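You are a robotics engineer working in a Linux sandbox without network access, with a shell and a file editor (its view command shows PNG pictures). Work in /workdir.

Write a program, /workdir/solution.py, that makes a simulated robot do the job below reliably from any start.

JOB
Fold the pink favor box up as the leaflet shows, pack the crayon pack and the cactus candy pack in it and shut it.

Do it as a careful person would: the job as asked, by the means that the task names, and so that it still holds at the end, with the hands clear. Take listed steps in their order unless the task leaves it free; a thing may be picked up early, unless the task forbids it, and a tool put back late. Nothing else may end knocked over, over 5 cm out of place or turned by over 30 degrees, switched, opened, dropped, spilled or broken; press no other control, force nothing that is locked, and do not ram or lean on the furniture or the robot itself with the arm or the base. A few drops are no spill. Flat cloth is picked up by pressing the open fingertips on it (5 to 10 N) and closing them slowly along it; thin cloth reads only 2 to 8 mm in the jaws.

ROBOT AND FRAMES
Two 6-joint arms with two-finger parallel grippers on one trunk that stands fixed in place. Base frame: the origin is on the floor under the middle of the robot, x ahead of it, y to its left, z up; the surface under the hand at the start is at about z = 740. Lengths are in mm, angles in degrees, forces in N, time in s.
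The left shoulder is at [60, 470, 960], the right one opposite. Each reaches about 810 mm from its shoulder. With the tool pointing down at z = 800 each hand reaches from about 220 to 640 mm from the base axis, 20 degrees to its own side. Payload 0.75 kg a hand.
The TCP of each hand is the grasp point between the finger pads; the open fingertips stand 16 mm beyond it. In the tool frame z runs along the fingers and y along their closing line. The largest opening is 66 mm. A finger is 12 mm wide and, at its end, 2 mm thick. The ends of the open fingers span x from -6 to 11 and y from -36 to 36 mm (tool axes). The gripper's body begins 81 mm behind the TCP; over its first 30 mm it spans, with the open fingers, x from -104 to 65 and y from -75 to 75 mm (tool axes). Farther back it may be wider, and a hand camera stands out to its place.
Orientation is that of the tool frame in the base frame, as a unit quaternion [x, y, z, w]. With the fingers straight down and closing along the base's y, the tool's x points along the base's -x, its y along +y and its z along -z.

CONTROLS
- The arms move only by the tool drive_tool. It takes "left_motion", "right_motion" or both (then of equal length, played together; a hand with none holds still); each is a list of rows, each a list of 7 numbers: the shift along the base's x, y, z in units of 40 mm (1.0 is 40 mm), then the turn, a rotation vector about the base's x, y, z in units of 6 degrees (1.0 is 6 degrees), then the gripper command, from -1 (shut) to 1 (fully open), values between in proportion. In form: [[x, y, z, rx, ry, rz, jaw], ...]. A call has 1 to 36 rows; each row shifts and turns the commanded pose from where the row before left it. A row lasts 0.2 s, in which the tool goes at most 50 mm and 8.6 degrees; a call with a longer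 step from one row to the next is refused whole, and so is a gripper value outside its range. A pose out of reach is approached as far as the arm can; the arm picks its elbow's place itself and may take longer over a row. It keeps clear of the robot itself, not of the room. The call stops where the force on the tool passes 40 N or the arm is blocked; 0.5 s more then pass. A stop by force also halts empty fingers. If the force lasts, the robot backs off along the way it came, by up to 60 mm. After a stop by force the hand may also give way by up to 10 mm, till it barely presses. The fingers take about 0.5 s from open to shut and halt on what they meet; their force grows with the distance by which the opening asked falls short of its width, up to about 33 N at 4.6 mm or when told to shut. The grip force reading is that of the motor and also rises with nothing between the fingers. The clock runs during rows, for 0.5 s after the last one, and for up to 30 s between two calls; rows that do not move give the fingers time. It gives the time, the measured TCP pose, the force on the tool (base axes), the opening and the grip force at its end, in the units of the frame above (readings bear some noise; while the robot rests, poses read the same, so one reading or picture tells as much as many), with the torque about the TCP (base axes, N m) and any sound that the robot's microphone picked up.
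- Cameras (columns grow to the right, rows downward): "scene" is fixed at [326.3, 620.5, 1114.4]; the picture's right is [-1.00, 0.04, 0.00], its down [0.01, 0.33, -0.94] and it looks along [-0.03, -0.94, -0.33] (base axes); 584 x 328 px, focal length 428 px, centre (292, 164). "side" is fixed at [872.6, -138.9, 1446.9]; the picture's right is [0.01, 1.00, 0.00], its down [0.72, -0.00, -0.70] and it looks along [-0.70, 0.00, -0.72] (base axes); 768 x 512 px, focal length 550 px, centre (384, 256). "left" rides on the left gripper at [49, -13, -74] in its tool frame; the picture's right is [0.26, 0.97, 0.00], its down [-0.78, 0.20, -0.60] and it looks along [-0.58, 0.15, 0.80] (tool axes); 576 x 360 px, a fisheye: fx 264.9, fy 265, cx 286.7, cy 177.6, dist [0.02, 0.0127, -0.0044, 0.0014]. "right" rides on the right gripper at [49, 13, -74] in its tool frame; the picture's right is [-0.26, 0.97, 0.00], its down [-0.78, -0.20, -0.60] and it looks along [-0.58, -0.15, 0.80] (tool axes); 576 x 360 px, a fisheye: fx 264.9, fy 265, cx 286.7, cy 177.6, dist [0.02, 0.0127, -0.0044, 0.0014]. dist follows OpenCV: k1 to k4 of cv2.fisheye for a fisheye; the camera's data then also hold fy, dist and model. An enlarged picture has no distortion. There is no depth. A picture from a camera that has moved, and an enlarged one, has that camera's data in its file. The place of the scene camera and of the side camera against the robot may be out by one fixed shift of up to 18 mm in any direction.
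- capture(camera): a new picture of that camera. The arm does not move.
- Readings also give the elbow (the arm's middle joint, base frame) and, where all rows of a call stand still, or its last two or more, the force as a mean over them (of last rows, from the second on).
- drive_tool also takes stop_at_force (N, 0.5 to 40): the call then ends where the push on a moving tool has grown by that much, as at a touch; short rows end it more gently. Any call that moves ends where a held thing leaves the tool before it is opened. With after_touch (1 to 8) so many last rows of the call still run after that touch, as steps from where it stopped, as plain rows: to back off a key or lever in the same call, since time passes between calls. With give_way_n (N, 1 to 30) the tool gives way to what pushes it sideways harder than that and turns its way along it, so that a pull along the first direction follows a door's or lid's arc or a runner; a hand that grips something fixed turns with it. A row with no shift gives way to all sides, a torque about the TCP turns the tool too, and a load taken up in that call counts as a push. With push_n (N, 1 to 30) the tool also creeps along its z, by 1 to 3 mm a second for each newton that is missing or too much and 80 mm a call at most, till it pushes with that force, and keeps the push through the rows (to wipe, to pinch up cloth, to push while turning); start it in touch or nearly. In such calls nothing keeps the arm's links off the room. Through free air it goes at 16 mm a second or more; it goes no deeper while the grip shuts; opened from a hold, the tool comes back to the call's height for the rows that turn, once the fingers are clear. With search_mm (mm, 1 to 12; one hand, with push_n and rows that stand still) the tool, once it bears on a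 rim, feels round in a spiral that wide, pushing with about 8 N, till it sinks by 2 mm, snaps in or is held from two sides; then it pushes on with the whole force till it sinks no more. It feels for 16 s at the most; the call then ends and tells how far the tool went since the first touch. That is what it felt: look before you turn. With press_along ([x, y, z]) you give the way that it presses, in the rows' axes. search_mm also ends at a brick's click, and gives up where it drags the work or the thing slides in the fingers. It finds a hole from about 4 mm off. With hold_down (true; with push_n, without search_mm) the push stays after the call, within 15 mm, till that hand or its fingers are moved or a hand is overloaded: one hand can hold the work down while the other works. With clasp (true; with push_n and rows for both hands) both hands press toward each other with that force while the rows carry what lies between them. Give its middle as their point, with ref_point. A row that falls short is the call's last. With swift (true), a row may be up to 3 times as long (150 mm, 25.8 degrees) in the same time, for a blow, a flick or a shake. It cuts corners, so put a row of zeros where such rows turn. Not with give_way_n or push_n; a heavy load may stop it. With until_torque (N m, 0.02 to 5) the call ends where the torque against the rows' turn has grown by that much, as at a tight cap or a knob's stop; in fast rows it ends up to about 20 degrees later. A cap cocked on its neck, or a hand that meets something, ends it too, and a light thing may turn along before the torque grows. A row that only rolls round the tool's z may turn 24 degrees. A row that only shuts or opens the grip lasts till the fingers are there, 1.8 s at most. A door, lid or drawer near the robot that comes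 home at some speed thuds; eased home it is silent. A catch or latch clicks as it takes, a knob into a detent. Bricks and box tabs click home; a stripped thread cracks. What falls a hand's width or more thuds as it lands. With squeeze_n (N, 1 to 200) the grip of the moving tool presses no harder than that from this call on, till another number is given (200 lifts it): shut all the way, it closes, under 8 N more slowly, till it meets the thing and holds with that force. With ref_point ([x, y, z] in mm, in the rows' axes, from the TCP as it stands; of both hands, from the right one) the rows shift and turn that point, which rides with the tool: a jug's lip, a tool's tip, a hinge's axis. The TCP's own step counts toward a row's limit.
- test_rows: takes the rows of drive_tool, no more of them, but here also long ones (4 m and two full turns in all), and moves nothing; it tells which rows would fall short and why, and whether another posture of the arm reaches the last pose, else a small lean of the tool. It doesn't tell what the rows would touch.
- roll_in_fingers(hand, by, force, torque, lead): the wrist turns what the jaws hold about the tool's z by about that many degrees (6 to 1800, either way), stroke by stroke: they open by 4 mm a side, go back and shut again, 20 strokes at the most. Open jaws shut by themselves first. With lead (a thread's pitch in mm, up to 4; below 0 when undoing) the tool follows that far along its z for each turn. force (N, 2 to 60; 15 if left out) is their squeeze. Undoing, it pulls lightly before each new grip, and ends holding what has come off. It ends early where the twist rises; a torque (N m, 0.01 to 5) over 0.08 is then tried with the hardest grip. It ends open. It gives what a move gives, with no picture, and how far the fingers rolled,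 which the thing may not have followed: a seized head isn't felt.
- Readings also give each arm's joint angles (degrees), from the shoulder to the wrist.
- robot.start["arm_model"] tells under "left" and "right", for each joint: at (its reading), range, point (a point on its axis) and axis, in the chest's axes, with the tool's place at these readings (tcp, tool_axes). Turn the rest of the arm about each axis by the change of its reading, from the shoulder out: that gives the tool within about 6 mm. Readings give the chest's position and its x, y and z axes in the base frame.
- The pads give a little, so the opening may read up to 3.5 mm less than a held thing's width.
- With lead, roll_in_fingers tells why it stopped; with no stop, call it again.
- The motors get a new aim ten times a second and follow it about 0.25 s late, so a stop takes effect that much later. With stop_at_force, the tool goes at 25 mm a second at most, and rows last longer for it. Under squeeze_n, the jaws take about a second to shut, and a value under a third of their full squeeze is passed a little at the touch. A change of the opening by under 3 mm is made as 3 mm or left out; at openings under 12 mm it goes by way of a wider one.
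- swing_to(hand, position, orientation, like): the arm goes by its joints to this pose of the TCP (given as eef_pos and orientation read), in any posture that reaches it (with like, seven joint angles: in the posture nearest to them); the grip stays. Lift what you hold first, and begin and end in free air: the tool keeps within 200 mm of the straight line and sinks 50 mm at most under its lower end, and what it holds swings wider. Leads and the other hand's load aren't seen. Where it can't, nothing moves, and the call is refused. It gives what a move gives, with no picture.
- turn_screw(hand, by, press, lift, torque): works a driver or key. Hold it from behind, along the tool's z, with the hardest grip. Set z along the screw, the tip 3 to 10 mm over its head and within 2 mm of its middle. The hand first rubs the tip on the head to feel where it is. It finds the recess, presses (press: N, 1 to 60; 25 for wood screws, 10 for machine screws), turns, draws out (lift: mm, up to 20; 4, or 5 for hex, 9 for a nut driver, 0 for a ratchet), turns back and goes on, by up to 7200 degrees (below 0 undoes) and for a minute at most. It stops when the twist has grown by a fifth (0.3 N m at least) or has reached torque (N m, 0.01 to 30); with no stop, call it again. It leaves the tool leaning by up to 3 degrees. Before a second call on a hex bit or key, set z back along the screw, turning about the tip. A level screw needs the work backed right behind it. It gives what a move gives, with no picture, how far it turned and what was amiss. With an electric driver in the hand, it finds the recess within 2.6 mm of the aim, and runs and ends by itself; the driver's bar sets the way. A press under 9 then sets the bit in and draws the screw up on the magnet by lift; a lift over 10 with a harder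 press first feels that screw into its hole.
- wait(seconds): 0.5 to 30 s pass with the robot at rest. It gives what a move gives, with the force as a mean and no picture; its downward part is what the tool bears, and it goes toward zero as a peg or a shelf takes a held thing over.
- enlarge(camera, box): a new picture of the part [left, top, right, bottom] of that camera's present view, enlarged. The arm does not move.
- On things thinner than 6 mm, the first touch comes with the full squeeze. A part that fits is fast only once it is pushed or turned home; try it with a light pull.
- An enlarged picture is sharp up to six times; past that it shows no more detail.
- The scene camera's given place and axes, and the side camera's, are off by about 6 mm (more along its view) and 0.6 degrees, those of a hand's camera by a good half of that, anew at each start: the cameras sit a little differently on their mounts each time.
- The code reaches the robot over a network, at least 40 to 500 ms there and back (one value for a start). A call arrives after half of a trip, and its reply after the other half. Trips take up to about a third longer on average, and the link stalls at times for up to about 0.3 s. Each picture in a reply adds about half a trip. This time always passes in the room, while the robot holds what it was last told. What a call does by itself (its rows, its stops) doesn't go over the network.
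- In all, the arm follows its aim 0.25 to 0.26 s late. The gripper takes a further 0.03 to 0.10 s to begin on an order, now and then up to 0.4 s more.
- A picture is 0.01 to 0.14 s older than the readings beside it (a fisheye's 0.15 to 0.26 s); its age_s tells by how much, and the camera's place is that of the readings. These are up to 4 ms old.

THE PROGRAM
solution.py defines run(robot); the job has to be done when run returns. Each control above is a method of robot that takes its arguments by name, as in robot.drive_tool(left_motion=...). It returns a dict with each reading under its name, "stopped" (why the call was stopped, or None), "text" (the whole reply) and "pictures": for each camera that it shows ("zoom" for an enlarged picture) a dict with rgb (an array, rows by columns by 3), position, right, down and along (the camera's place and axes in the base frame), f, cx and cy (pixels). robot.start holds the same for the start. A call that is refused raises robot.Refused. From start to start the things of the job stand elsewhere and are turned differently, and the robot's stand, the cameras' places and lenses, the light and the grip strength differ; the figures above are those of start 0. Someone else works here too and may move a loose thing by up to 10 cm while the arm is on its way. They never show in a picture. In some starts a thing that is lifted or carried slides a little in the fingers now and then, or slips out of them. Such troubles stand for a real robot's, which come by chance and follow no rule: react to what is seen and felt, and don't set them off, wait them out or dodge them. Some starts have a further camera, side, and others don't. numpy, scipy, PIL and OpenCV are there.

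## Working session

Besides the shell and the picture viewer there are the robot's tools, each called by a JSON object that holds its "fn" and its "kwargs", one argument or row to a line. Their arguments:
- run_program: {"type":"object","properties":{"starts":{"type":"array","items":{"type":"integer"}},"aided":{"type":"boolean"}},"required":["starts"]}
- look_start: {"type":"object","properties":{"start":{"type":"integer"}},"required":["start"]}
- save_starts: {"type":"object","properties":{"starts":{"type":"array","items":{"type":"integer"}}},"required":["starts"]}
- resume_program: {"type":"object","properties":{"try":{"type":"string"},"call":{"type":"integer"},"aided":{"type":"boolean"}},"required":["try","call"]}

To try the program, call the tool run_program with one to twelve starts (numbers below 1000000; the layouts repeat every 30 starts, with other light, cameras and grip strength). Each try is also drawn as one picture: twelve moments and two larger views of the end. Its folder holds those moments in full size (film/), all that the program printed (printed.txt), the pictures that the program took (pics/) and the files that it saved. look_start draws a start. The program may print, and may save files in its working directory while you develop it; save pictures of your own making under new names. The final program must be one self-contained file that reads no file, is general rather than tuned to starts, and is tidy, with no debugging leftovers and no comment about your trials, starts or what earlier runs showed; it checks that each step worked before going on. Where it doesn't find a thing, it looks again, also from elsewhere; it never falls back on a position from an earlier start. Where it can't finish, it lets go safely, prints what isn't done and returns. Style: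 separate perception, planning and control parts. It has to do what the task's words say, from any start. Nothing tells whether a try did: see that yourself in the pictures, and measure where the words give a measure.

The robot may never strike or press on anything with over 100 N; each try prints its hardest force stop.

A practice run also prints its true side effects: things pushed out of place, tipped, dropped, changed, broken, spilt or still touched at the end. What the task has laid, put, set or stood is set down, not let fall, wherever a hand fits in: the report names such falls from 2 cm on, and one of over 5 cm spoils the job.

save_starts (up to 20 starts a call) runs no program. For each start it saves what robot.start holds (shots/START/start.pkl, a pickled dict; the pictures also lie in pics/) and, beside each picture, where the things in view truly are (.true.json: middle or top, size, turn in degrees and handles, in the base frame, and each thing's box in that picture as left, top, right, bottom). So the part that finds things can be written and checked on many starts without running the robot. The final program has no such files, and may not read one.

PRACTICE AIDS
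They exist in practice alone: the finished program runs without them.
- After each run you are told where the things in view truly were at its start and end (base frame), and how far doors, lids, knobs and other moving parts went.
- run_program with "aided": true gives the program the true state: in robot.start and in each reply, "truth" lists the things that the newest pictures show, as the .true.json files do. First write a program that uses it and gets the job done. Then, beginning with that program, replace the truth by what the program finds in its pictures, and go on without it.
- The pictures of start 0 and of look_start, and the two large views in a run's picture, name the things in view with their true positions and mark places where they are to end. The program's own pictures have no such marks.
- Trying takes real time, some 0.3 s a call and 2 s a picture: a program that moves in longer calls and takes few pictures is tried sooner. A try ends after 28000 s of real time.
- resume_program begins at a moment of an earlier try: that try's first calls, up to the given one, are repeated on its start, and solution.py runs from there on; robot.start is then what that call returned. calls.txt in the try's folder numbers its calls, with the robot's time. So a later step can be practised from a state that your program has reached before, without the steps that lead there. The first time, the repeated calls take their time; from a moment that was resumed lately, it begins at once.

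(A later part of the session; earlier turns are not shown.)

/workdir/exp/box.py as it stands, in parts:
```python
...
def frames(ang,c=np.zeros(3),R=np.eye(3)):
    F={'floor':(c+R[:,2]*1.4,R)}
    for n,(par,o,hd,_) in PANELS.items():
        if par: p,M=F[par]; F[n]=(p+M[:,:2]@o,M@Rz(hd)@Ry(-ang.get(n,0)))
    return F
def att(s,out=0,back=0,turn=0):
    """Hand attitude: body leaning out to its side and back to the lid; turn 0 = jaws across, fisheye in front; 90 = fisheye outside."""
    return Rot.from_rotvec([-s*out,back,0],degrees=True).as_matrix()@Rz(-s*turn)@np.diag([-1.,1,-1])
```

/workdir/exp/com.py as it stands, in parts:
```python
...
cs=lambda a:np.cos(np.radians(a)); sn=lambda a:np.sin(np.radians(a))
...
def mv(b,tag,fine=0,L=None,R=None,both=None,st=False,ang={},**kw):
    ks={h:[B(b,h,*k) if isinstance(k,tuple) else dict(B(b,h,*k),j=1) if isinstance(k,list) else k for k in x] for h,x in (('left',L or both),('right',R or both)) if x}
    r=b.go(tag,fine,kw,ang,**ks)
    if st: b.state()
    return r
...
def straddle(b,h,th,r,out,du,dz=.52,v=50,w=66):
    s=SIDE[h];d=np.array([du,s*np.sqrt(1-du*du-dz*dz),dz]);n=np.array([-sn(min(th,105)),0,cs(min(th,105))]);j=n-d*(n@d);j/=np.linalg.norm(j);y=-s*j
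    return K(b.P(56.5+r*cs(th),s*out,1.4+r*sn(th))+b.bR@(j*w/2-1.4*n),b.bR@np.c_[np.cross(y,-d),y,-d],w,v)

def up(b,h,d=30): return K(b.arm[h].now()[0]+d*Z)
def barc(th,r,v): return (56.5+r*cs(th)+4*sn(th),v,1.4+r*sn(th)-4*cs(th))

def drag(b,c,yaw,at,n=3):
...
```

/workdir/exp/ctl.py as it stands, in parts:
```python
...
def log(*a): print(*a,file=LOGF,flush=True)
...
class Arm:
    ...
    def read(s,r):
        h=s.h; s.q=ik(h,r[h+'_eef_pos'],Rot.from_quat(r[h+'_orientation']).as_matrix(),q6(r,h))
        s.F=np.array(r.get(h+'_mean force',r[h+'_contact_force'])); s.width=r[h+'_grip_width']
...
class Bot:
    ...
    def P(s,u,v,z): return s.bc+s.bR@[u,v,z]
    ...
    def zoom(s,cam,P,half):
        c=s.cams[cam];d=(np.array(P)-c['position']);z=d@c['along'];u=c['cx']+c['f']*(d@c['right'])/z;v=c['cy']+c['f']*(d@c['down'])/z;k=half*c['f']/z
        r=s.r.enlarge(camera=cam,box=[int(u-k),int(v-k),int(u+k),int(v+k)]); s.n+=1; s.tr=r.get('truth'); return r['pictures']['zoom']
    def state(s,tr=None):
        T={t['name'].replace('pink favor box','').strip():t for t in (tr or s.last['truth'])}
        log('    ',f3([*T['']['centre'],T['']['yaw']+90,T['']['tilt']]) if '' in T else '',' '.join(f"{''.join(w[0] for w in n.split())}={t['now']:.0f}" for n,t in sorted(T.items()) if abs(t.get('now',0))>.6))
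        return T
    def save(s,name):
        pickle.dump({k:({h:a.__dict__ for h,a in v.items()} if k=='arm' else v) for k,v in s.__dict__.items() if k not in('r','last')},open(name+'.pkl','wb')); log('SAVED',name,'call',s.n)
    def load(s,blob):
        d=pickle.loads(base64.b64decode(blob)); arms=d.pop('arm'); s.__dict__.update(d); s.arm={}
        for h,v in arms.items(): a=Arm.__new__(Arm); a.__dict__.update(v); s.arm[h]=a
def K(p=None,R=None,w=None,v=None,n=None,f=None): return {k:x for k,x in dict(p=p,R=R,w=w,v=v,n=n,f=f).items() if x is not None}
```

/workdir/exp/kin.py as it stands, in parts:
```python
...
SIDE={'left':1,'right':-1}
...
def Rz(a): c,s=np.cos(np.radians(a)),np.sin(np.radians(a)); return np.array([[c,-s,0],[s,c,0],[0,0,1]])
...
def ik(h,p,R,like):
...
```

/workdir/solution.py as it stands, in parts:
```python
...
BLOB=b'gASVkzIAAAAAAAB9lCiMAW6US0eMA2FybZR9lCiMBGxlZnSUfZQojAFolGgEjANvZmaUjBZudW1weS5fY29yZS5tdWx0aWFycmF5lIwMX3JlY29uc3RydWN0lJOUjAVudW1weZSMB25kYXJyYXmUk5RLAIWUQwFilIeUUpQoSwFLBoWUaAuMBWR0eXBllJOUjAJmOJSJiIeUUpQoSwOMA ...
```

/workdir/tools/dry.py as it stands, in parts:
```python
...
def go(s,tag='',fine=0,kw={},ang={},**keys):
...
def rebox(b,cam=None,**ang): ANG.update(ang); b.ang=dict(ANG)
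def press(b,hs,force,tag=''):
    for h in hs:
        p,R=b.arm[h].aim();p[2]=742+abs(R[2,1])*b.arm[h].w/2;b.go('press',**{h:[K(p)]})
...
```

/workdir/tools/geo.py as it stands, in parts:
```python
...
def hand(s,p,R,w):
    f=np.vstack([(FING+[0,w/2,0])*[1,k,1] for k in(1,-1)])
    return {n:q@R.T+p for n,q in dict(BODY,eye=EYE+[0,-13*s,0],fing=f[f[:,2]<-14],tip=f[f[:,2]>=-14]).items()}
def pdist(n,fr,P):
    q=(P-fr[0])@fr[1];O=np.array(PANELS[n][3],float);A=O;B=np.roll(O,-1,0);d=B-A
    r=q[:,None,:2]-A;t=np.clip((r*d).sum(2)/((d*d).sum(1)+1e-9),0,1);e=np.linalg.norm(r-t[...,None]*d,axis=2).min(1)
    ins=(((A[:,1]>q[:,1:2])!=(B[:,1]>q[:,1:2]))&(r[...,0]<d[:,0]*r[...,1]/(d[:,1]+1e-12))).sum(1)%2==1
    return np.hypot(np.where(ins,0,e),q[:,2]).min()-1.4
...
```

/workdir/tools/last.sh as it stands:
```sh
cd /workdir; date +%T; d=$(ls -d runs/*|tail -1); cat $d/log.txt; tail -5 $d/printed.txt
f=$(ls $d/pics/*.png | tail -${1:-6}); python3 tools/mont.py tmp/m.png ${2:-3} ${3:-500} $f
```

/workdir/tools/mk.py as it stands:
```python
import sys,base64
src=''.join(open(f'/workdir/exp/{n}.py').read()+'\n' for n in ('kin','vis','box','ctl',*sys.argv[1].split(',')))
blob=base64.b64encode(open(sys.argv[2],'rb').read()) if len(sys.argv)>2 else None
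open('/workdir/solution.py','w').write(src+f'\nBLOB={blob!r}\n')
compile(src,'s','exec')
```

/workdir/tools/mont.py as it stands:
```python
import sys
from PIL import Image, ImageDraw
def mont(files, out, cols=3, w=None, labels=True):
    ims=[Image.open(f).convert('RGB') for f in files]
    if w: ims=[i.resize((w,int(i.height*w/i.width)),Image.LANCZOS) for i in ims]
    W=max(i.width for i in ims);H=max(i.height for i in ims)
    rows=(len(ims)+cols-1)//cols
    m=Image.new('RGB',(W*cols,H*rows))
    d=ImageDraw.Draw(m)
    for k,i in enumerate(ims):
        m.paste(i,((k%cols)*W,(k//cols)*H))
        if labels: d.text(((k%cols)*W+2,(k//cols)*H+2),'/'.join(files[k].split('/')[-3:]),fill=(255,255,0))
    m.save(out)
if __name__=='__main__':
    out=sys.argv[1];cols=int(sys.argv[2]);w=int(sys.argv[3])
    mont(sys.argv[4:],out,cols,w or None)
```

View /workdir/tmp/m.png

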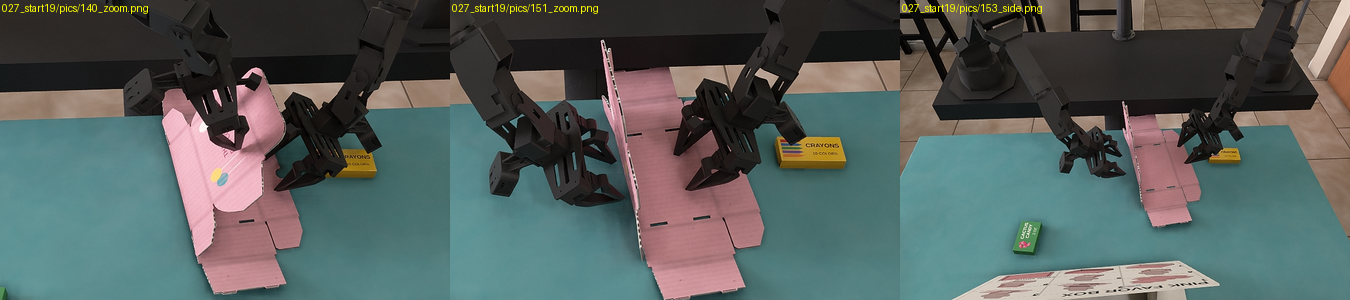

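```bash
cd /workdir
cat > exp/e14.py <<'E'
def fpath(th): return (-56.5-54.2*cs(th)+3-7,0,1.4+54.2*sn(th)-11.6-4) if th<75 else (-56.5-42*cs(th)-7-1.4*sn(th),0,1.4+42*sn(th)-4)
def run(robot):
    b=Bot(robot); b.load(BLOB); rebox(b,back=123,rlw=16,liw=13,riw=19)
    S=lambda *a,**k:straddle(b,'right',*a,**k)
    b.go('rel',right=[S(110,44,62,.25,.5),S(85,46,62,.35,.42),S(55,55,64,.35,.42)],ang=dict(back=60))
    mv(b,'rehold',-1,L=[up(b,'left',15),((-70,-30,15),)]); rebox(b); press(b,['left'],25,'hold')
    k=S(90,42,58,0,.42,w=3);k['w']=0
    b.go('grip',right=[S(75,46,60,.2,.42),S(88,42,58,.05,.42,w=50),k,K(n=2)],ang=dict(back=90)); b.state()
    for fs in ((10,20,30),(40,48)): b.go('lift',right=[K(k['p']+b.bR@[113*(cs(f)-1),0,113*sn(f)],v=60) for f in fs]); b.state()
    b.zoom('scene',b.P(0,0,90),200)
    b.go('lower',right=[K(k['p']+b.bR@[113*(cs(f)-1),0,113*sn(f)],v=80) for f in (35,22)]); b.state()
    k=S(62,42,58,.22,.42,w=3);k['w']=0
    mv(b,'set',L=[up(b,'left',45)],R=[k,S(55,50,64,.35,.42),S(45,65,160,.35,.42)],ang=dict(back=60,front=20)); rebox(b)
    b.save('creased')
    mv(b,'',L=[((-60,140,70),(5,0,130))],R=[((-20,190,70),(25,0,40))])
    drag(b,(355,30),-88,((-30,125),(-20,125)))
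    b.save('turned')
    mv(b,'round',L=[((-130,70,50),(0,0,-90)),[(-130,40,50),(0,-30,-180),66],((-135,0,40),)],R=[((-20,110,220),(0,0,90)),[(150,0,230),(10,0,15),66],((225,0,160),(-5,10,15)),((235,0,120),(-5,35,10)),((235,0,48),(0,57,0))])
    mv(b,'ready',1,L=[((-128,0,5),),((-120,0,5),)],R=[((100,0,42),)]); rebox(b)
    for th,a in ((64,57),(95,48),(125,33),(150,25),(170,25)):
        mv(b,f'arc{th}',R=[(barc(th,43,0),(0,a,0),None,50)],st=1,ang=dict(back=np.clip(th-10,64,146)))
    b.zoom('side',b.P(0,0,70),200)
    mv(b,'back',-1,R=[(barc(th,43,0),(0,a,0),None,70) for th,a in ((150,25),(125,33),(95,42),(70,45))]+[((72,0,9),(0,42,0))],ang=dict(back=82)); rebox(b)
    for ths in ((22,35,50),(65,80,100),(120,140),(160,170)):
        mv(b,f'arc{ths[-1]}',L=[(fpath(th),None,None,50) for th in ths],R=[((64,0,9),)],st=1,ang=dict(front=min(146,ths[-1]-10)))
    b.zoom('side',b.P(0,0,70),200)
    mv(b,'back',-1,L=[(fpath(th),None,None,60) for th in (150,125,100,70)],ang=dict(front=82)); rebox(b,'side')
    b.save('front')
E
sed -i 's/((-30,125),(-20,125))/((-30,125),(-20,-125))/' exp/e14.py
python3 tools/mk.py com,e14 runs/020_start19/lean.pkl; python3 tools/dry.py | cut -c1-150
```

```text
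rel r:28,44,97,78,65,-99 l.d405/plate=-19 l.wrist/plate=-7 l.rail/plate=1 r.rail/rlw=4 l.fing/plate=5
rehold l:70,51,62,2,65,-112 l.d405/plate=-19 l.wrist/plate=-7 l.rail/plate=1 r.rail/rlw=4 l.fing/plate=5
press l:70,53,62,2,63,-112 l.d405/plate=-17 r.rail/rlw=4 r.wrist/rlw=7
grip r:33,40,116,110,51,-156 l.d405/plate=-17 r.rail/rlw=4 r.fing/rbe=-1 r.fing/lid=-1 r.fing/rlw=-1
lift r:34,29,121,107,48,-149 l.d405/plate=-17 r.fing/rlw=-1 r.fing/lid=-1 r.rail/rlw=6
lift r:36,22,125,107,47,-147 l.d405/plate=-17 r.fing/rlw=-1
lower r:33,32,119,107,49,-151 l.d405/plate=-17 r.fing/rlw=-1 r.rail/rlw=6 r.fing/lid=-1
set l:70,48,62,2,68,-112 r:16,41,102,70,71,-95 l.d405/plate=-8 r.rail/rlw=3 r.fing/rlw=-1 r.fing/lid=-1 r.fing/back=-1
ready l:36,29,120,67,24,65 r:36,36,116,103,42,32 r.eye/tuck=4 r.eye/lid=6
arc64 r:38,38,113,104,40,33 r.eye/lid=-1 r.eye/tuck=1 r.fing/lid=0
arc95 r:43,35,107,88,30,54 r.eye/lid=3 r.eye/tuck=4 r.fing/lid=-1
arc125 r:49,37,95,47,28,99 r.fing/lid=-1
arc170 r:53,44,84,29,32,119 l.eye/tuck=0 r.fing/back=-1 r.fing/lid=-1
back r:43,38,106,83,27,58 r.fing/lid=0 r.fing/back=1
arc50 l:39,27,116,58,26,78 r:44,39,105,82,27,59 r.eye/lid=8
arc100 l:43,28,110,51,27,90 r:44,39,105,82,27,59 l.fing/front=0 r.eye/lid=8
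arc140 l:46,33,105,50,26,93 r:44,39,105,82,27,59 l.fing/front=0 r.eye/lid=8
arc170 l:46,36,103,52,24,91 r:44,39,105,82,27,59 l.fing/front=-1 r.eye/lid=8
back l:41,27,114,54,26,84 l.fing/front=-1 r.eye/lid=8
```

{"fn": "resume_program", "kwargs": {
  "try": "020_start19",
  "call": 71,
  "aided": true
}}

```text
start 19: the program ran to its end; ended at 215 s after 36 calls; force stops 0; side effects: favor box lid is still touched; favor box front is still touched; picture: runs/028_start19/film.png
truly, at the start (base frame, mm): pink favor box middle [346.0, -62.0, 741.0], turned -110.0 degrees; crayon pack middle [344.0, 274.0, 749.0], turned 87.0 degrees; pink favor box inside top [349.0, -63.0, 743.0], turned -110.0 degrees; cactus candy pack middle [588.0, -273.0, 750.0], turned 172.0 degrees; pink favor box left inner wall middle [408.0, 104.0, 741.0], turned to 0.0 degrees (shut 90.0, open 0.0); pink favor box left wall top middle [397.0, 76.0, 741.0], turned to 0.0 degrees (shut 90.0, open 0.0); pink favor box left outer wall middle [386.0, 47.0, 741.0], turned to -0.0 degrees (shut 90.0, open 0.0); pink favor box left front ear middle [307.0, 70.0, 741.0], turned to -0.0 degrees (shut 90.0, open 0.0); pink favor box left back ear middle [462.0, 12.0, 741.0], turned to 0.0 degrees (shut 90.0, open 0.0); pink favor box right outer wall middle [305.0, -170.0, 741.0], turned to -0.0 degrees (shut 90.0, open 0.0); pink favor box right wall top middle [294.0, -199.0, 741.0], turned to 0.0 degrees (shut 90.0, open 0.0); pink favor box right back ear middle [385.0, -194.0, 741.0], turned to 0.0 degrees (shut 90.0, open 0.0); pink favor box right inner wall middle [284.0, -228.0, 741.0], turned to 0.0 degrees (shut 90.0, open 0.0); pink favor box right front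 ear middle [230.0, -136.0, 741.0], turned to -0.0 degrees (shut 90.0, open 0.0); pink favor box back wall middle [425.0, -91.0, 741.0], turned to -0.0 degrees (shut 90.0, open 0.0); pink favor box front wall middle [267.0, -32.0, 741.0], turned to 0.0 degrees (shut 90.0, open 0.0)
truly, at the end (base frame, mm): pink favor box middle [362.0, 41.0, 767.0], turned -173.0 degrees; crayon pack middle [344.0, 274.0, 749.0], turned 87.0 degrees; pink favor box inside top [362.0, 37.0, 768.0], turned -173.0 degrees; cactus candy pack middle [588.0, -273.0, 750.0], turned 172.0 degrees; pink favor box front wall middle [351.0, 109.0, 805.0], turned to 43.3 degrees (shut 90.0, open 0.0); pink favor box back wall middle [369.0, -21.0, 779.0], turned to 88.1 degrees (shut 90.0, open 0.0); pink favor box lid middle [365.0, -45.0, 858.0], turned to 1.0 degrees (shut 90.0, open 0.0); pink favor box left front ear middle [460.0, 122.0, 812.0], turned to 0.6 degrees (shut 90.0, open 0.0); pink favor box right back ear middle [260.0, -35.0, 769.0], turned to -1.4 degrees (shut 90.0, open 0.0); pink favor box right front ear middle [242.0, 95.0, 796.0], turned to 0.9 degrees (shut 90.0, open 0.0); pink favor box left back ear middle [477.0, -8.0, 786.0], turned to -1.2 degrees (shut 90.0, open 0.0); pink favor box right lid wing middle [269.0, -53.0, 853.0], turned to 10.0 degrees (shut 90.0, open 0.0); pink favor box right outer wall middle [247.0, 27.0, 758.0], turned to -0.0 degrees (shut 90.0, open 0.0); pink favor box left lid wing middle [461.0, -33.0, 867.0], turned to 0.1 degrees (shut 90.0, open 0.0); pink favor box left outer wall middle [477.0, 55.0, 776.0], turned to 0.7 degrees (shut 90.0, open 0.0); pink favor box right wall top middle [217.0, 23.0, 756.0], turned to -1.6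 degrees (shut 90.0, open 0.0)
truly, parts that move: pink favor box left inner wall turns from 90 (shut) to 0 (open) degrees: 0 at the start, 0 to 13.4 on the way, 13.4 at the end; pink favor box left wall top turns from 90 (shut) to 0 (open) degrees: 0 at the start, 0 to 2.2 on the way, 2.2 at the end; pink favor box left outer wall turns from 90 (shut) to 0 (open) degrees: -0 at the start, -0.1 to 2.5 on the way, 0.7 at the end; pink favor box left front ear turns from 90 (shut) to 0 (open) degrees: -0 at the start, -0 to 0.6 on the way, 0.6 at the end; pink favor box left back ear turns from 90 (shut) to 0 (open) degrees: 0 at the start, -1.2 to 0 on the way, -1.2 at the end; pink favor box right outer wall turns from 90 (shut) to 0 (open) degrees: -0 at the start, -2.8 to 2.5 on the way, -0 at the end; pink favor box right wall top turns from 90 (shut) to 0 (open) degrees: 0 at the start, -1.6 to 0.2 on the way, -1.6 at the end; pink favor box right back ear turns from 90 (shut) to 0 (open) degrees: 0 at the start, -1.4 to 1.4 on the way, -1.4 at the end
```

```bash
sh /workdir/tools/last.sh 4 4 400 | sed 's/ liw=13//;s/ lwt=2//;s/ riw=19//;s/ rlw=1[67]//'
```

```text
13:56:11
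     312,-23,741,0,0 bw=123 l=-1
#72 rel r 61,-66,63 e -2,-0,-2 F -8,-3,5 w 65.5
#73 rehold l -69,-28,14 e 1,2,-1 F -5,16,2 w 64.7
     311,-24,742,-1,0 bw=59 l=-1
#74 hold l -66,-34,-4 e 3,-4,15 F -4,11,19 w 65.8
#75 hold l -66,-36,-4 e 3,-5,21 F -7,16,21 w 65.8
#76 grip r 58,-59,47 e 2,-1,3 F -8,-9,10 w 1.7
     312,-26,741,-1,0 bw=89 l=-2 rlw=10
#77 lift r 46,-59,98 e 4,-1,-2 F 10,2,-10 w 1.7
     306,-27,767,-1,27 bw=64 fw=26 low=2 l=-2 rbe=1 rlw=10 row=2
#78 lift r 25,-59,127 e 6,-1,-1 F 11,2,-8 w 2.0
     296,-27,781,-1,44 bw=47 fw=44 low=2 l=-2 rbe=1 rlw=10 row=2
#80 lower r 51,-60,86 e 3,-2,0 F -4,-4,6 w 1.7
     309,-27,761,-1,20 bw=70 fw=20 low=2 l=-2 rlw=10 row=2
#81 set l -67,-38,36 e 0,2,-6 F 1,-1,-5 w 64.7
#81 set r 80,-156,70 e 1,3,1 F 9,4,-9 w 65.8
     306,-26,741,1,0 bw=59 fw=19 low=1 l=-2 rlw=10
SAVED creased call 81
#84 dp l -33,128,-2 e -3,3,2 F -6,10,15 w 0.0
#84 dp r -23,-126,-0 e -3,-1,3 F -5,-6,13 w 0.0
#85 dp l -32,128,-2 e -2,3,6 F -5,11,21 w 0.0
#85 dp r -22,-126,-0 e -2,-1,4 F -7,-8,18 w 0.0
#86 drag l -34,124,31 e -4,-1,-9 F 0,-1,-5 w 0.0
#86 drag r -18,-124,34 e 2,1,-6 F -0,0,-6 w 0.0
     354,28,741,-67,0 fw=19
#88 dp l -32,124,-5 e -2,-1,3 F -12,-6,10 w 0.0
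#88 dp r -20,-125,0 e 1,0,7 F 7,-6,12 w 0.0
#89 dp l -29,125,-5 e 1,0,10 F -12,-6,15 w 0.0
#90 drag l -30,123,32 e -0,-2,-8 F -1,-0,-6 w 0.0
#90 drag r -18,-125,36 e 2,0,-4 F 2,-1,-6 w 0.0
     361,27,742,-85,0 fw=19 rlw=10
SAVED turned call 90
#91 round l -134,1,42 e 1,1,2 F 5,7,-5 w 63.8
#91 round r 233,0,49 e -2,0,1 F -0,2,3 w 65.5
#93 ready (2.0) l -120,1,2 e 0,1,-2 F -5,-6,4 w 63.8
#93 ready (2.0) r 100,2,37 e -0,2,-5 F 4,-8,5 w 65.5
     361,30,742,-84,0 bw=59 fw=19 rlw=10
#94 arc64 r 80,-0,34 e 1,-0,-4 F 6,-8,5 w 65.5
     361,35,742,-84,0 bw=63 fw=19 rlw=10
#95 arc95 r 59,1,41 e 3,1,-4 F 3,-1,-6 w 65.5
     361,35,761,-84,10 bw=68 fw=19 rlw=10 row=-2
#96 arc125 r 48,7,33 e 13,7,-6 F 17,-9,6 w 65.5
     364,41,770,-83,17 bw=73 fw=22 rlw=10 row=2
#97 arc150 r 47,13,16 e 26,13,-10 F 31,-12,6 w 65.8
     369,45,755,-83,11 bw=88 fw=25 rbe=-1 rfe=1 rlw=10 row=2
#98 arc170 r 45,14,-1 e 30,14,-14 F 30,-8,6 w 65.8
     369,48,745,-83,3 bw=96 fw=24 l=1 rbe=-1 rfe=1 rlw=10 row=1
#100 back r 74,-0,6 e 2,-0,-3 F 7,-6,5 w 65.5
     360,38,742,-85,1 bw=70 fw=18 l=1 rbe=-1 rfe=1 rlw=10
#101 arc50 l -100,2,25 e -5,2,-3 F -5,-1,-5 w 63.8
#101 arc50 r 69,1,6 e 5,1,-3 F 11,-8,4 w 65.5
     359,32,746,-85,4 bw=82 fw=30 l=1 rbe=-1 rfe=1 rlw=10
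#102 arc100 l -61,1,36 e -3,1,-3 F -10,-6,3 w 63.8
#102 arc100 r 67,1,6 e 3,1,-3 F 8,-6,4 w 65.5
     360,32,758,-84,13 bw=91 fw=59 l=2 rbe=-1 rfe=1 rlw=10 row=-3
#103 arc140 l -46,6,18 e -13,6,-7 F -22,-5,9 w 63.8
#103 arc140 r 73,6,3 e 9,6,-6 F 14,0,4 w 65.5
     365,23,755,-85,14 bw=114 fw=64 l=1 rbe=-1 rfe=1 rlw=10
#104 arc170 l -40,7,-3 e -18,7,-8 F -28,-4,13 w 63.8
#104 arc170 r 76,8,2 e 12,8,-7 F 18,-2,6 w 65.8
     367,16,745,-85,3 bw=135 fw=75 l=1 rbe=-1 rfe=1 rlw=10 row=1
#106 back l -80,1,37 e -1,1,1 F 8,7,-5 w 63.8
     362,41,767,-83,15 bw=88 fw=43 lbe=-1 low=1 l=1 rbe=-1 rfe=1 rlw=10 rwt=-2
SAVED front call 107
```

View /workdir/tmp/m.png

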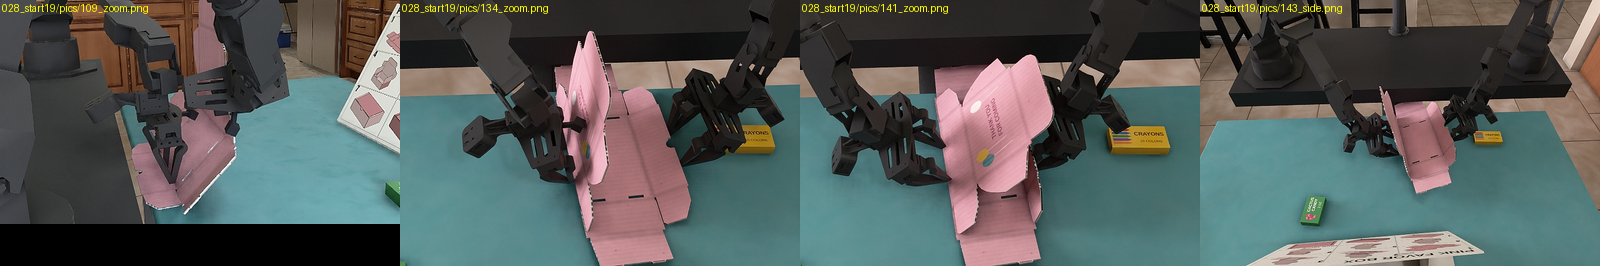

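```bash
cd /workdir
cat > tools/opt.py <<'E'
exec(open('/workdir/tools/geo.py').read())
from scipy.optimize import minimize
LO=np.array([-175,-104,2,-175,18,-170]);HI=np.array([175,68,178,175,126,170])
def clear(h,p,R,w,F,x0=340,y0=0,yaw=0,skip=(),other=None):
    s=SIDE[h];H=hand(s,p,R,w);Q=Rz(yaw);c=np.array([x0,y0,740.]);o={}
    t=c+Q@(p-16*R[:,2]);q=ik(h,t,Q@R,np.array([58,30,90,0,600,0]));m=np.minimum(q-LO,HI-q);o[f'J{m.argmin()+1}']=m.min()+8
    o['reach']=600-np.linalg.norm(t-HAND*(Q@R)[:,2]-[60,470*s,960])
    for n,P in H.items():
        P=P[::3];k=6 if n in('fing','tip') else 0
        o[n+'/table']=P[:,2].min()-3+k*3
        if n=='tip': continue
        W=P@Q.T+c;o[n+'/plate']=np.hypot(np.maximum(W[:,0]-150,0),np.maximum(W[:,2]-833,0)).min()-(10 if n=='d405' else 28)+min(0,np.maximum(W[:,0]-150,W[:,2]-833).min())
        for m in F:
            if m not in skip and (F[m][0][2]>2 or abs(F[m][1][2,2])<.999): o[f'{n}/{m}']=pdist(m,F[m],P)+k
        if other is not None: o[n+'/other']=other.query(P,distance_upper_bound=60)[0].min()-8
    return o,q
def search(make,x0,sd,n=12,it=150):
    rng=np.random.default_rng(0);res=[]
    def f(x):
        o=np.clip(list(make(x)[0].values()),-60,60);return np.log(np.exp(-o/2).sum())*2
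    c=sorted((x0+rng.normal(size=len(x0))*sd for i in range(n*8)),key=f)[:n//3]
    for x in c:
        r=minimize(f,x,method='Nelder-Mead',options=dict(maxfev=it,initial_simplex=np.vstack([x,x+np.diag(sd)*.5])));res.append((r.fun,r.x))
    for v,x in sorted(res,key=lambda r:r[0])[:2]:
        o,q=make(x);print(x,'q',q,' '.join(f'{k}={d:.0f}' for k,d in sorted(o.items(),key=lambda i:i[1])[:6]))
E
cat > tmp/a.py <<'E'
exec(open('/workdir/tools/opt.py').read())
cs=lambda a:np.cos(np.radians(a)); sn=lambda a:np.sin(np.radians(a))
th=145;F=frames(dict(back=th,rlw=15,riw=19,liw=15,rbe=-15,lbe=-15))
for yaw in (0,-25):
    def mk(x):
        R=att(-1,*x[:3]);w=np.clip(x[3],15,66);tip=np.array([56.5+46*cs(th)+1.4*sn(th),-64,1.4+46*sn(th)-1.4*cs(th)])
        return clear('right',tip+R[:,1]*w/2,R,w,F,yaw=yaw)
    print('straddle',yaw);search(mk,np.array([50,0,-115,50.]),np.array([8,10,20,12.]))
for yaw,x0 in ((0,340),(0,380),(-25,340),(-25,370)):
    def mk(x): return clear('left',np.array([-100,-30,3.]),att(1,*x),0,F,x0=x0,yaw=yaw)
    print('hold',yaw,x0);search(mk,np.array([15,-35,90.]),np.array([15,8,100.]))
E
time python3 tmp/a.py
```

```text
straddle 0
[   6.   27. -121.   15.] q [ 43.  55.  59.  23.  82. 157.] fing/lid=19 fing/back=20 J6=21 fing/rlw=22 fing/rbe=22 tip/table=36
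[   7.   27. -121.   -3.] q [ 43.  55.  59.  23.  82. 157.] fing/lid=19 fing/back=20 J2=21 fing/rlw=22 fing/rbe=22 tip/table=36
straddle -25
[ 0. 36. -6. 13.] q [43. 51. 70. 34. 76. 60.] fing/back=21 fing/lid=22 fing/rlw=24 J2=25 fing/rbe=25 tip/table=42
[  0.  35. -50.  -1.] q [ 42.  51.  71.  33.  76. 103.] fing/back=21 fing/lid=22 fing/rlw=24 fing/rbe=24 J2=25 tip/table=37
hold 0 340
[ 3. 40. 13.] q [57. 69. 41. 34. 91. 38.] rail/lid=-1 eye/tuck=2 rail/rlw=2 fing/lid=5 eye/lid=6 wrist/lid=6
[  -5.    1. -169.] q [  70.   55.   60.   -1.   71. -120.] rail/tuck=-1 wrist/tuck=-1 rail/lid=-0 fing/lid=7 d405/plate=8 fing/tuck=9
hold 0 380
[  8. -21. 334.] q [ 73.  45.  83. -28.  40. 119.] rail/tuck=-1 wrist/tuck=0 rail/plate=11 rail/lid=14 eye/plate=14 d405/tuck=15
[  4. -18.  -6.] q [ 73.  48.  77. -22.  48.  93.] rail/tuck=-1 wrist/tuck=-0 eye/plate=11 tip/table=16 wrist/lid=20 rail/lid=22
hold -25 340
[ 47. -20. 305.] q [ 58.  38. 121. 131.  35. -38.] rail/tuck=-1 rail/lid=-1 wrist/tuck=3 rail/table=4 rail/plate=4 d405/table=7
[22. -1.  9.] q [ 61.  37. 100.  34.  33.  -0.] wrist/tuck=-1 rail/tuck=-0 rail/lid=-0 wrist/lid=1 rail/llw=7 eye/plate=10
hold -25 370
[  8. -12. 368.] q [66. 38. 97. -4. 31. 36.] wrist/tuck=0 rail/tuck=0 rail/lid=10 wrist/lid=11 eye/plate=12 rail/plate=13
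[ 15. -16.  13.] q [ 65.  35. 104.   2.  19.  26.] rail/tuck=-1 wrist/tuck=0 rail/plate=7 rail/lid=9 J5=9 eye/plate=13
real	0m55.977s
user	0m54.842s
sys	0m0.176s
```

```bash
cd /workdir && ls && ls exp tools runs
```

```text
exp
pics
runs
shots
solution.py
start0
tmp
tools
exp:
box.py
com.py
ctl.py
e1.py
e10.py
e11.py
e12.py
e13.py
e14.py
e2.py
e3.py
e4.py
e5.py
e6.py
e7.py
e8.py
e9.py
kin.py
lib0.py
vis.py

runs:
002_start0
003_start0
004_start19
005_start19
006_start19
007_start19
008_start19
009_start19
010_start19
011_start19
012_start19
013_start19
014_start19
015_start19
016_start19
017_start19
018_start19
019_start19
020_start19
021_start19
022_start19
023_start19
024_start19
025_start19
026_start19
027_start19
028_start19

tools:
dry.py
geo.py
last.sh
mk.py
mont.py
opt.py
tr.py
```

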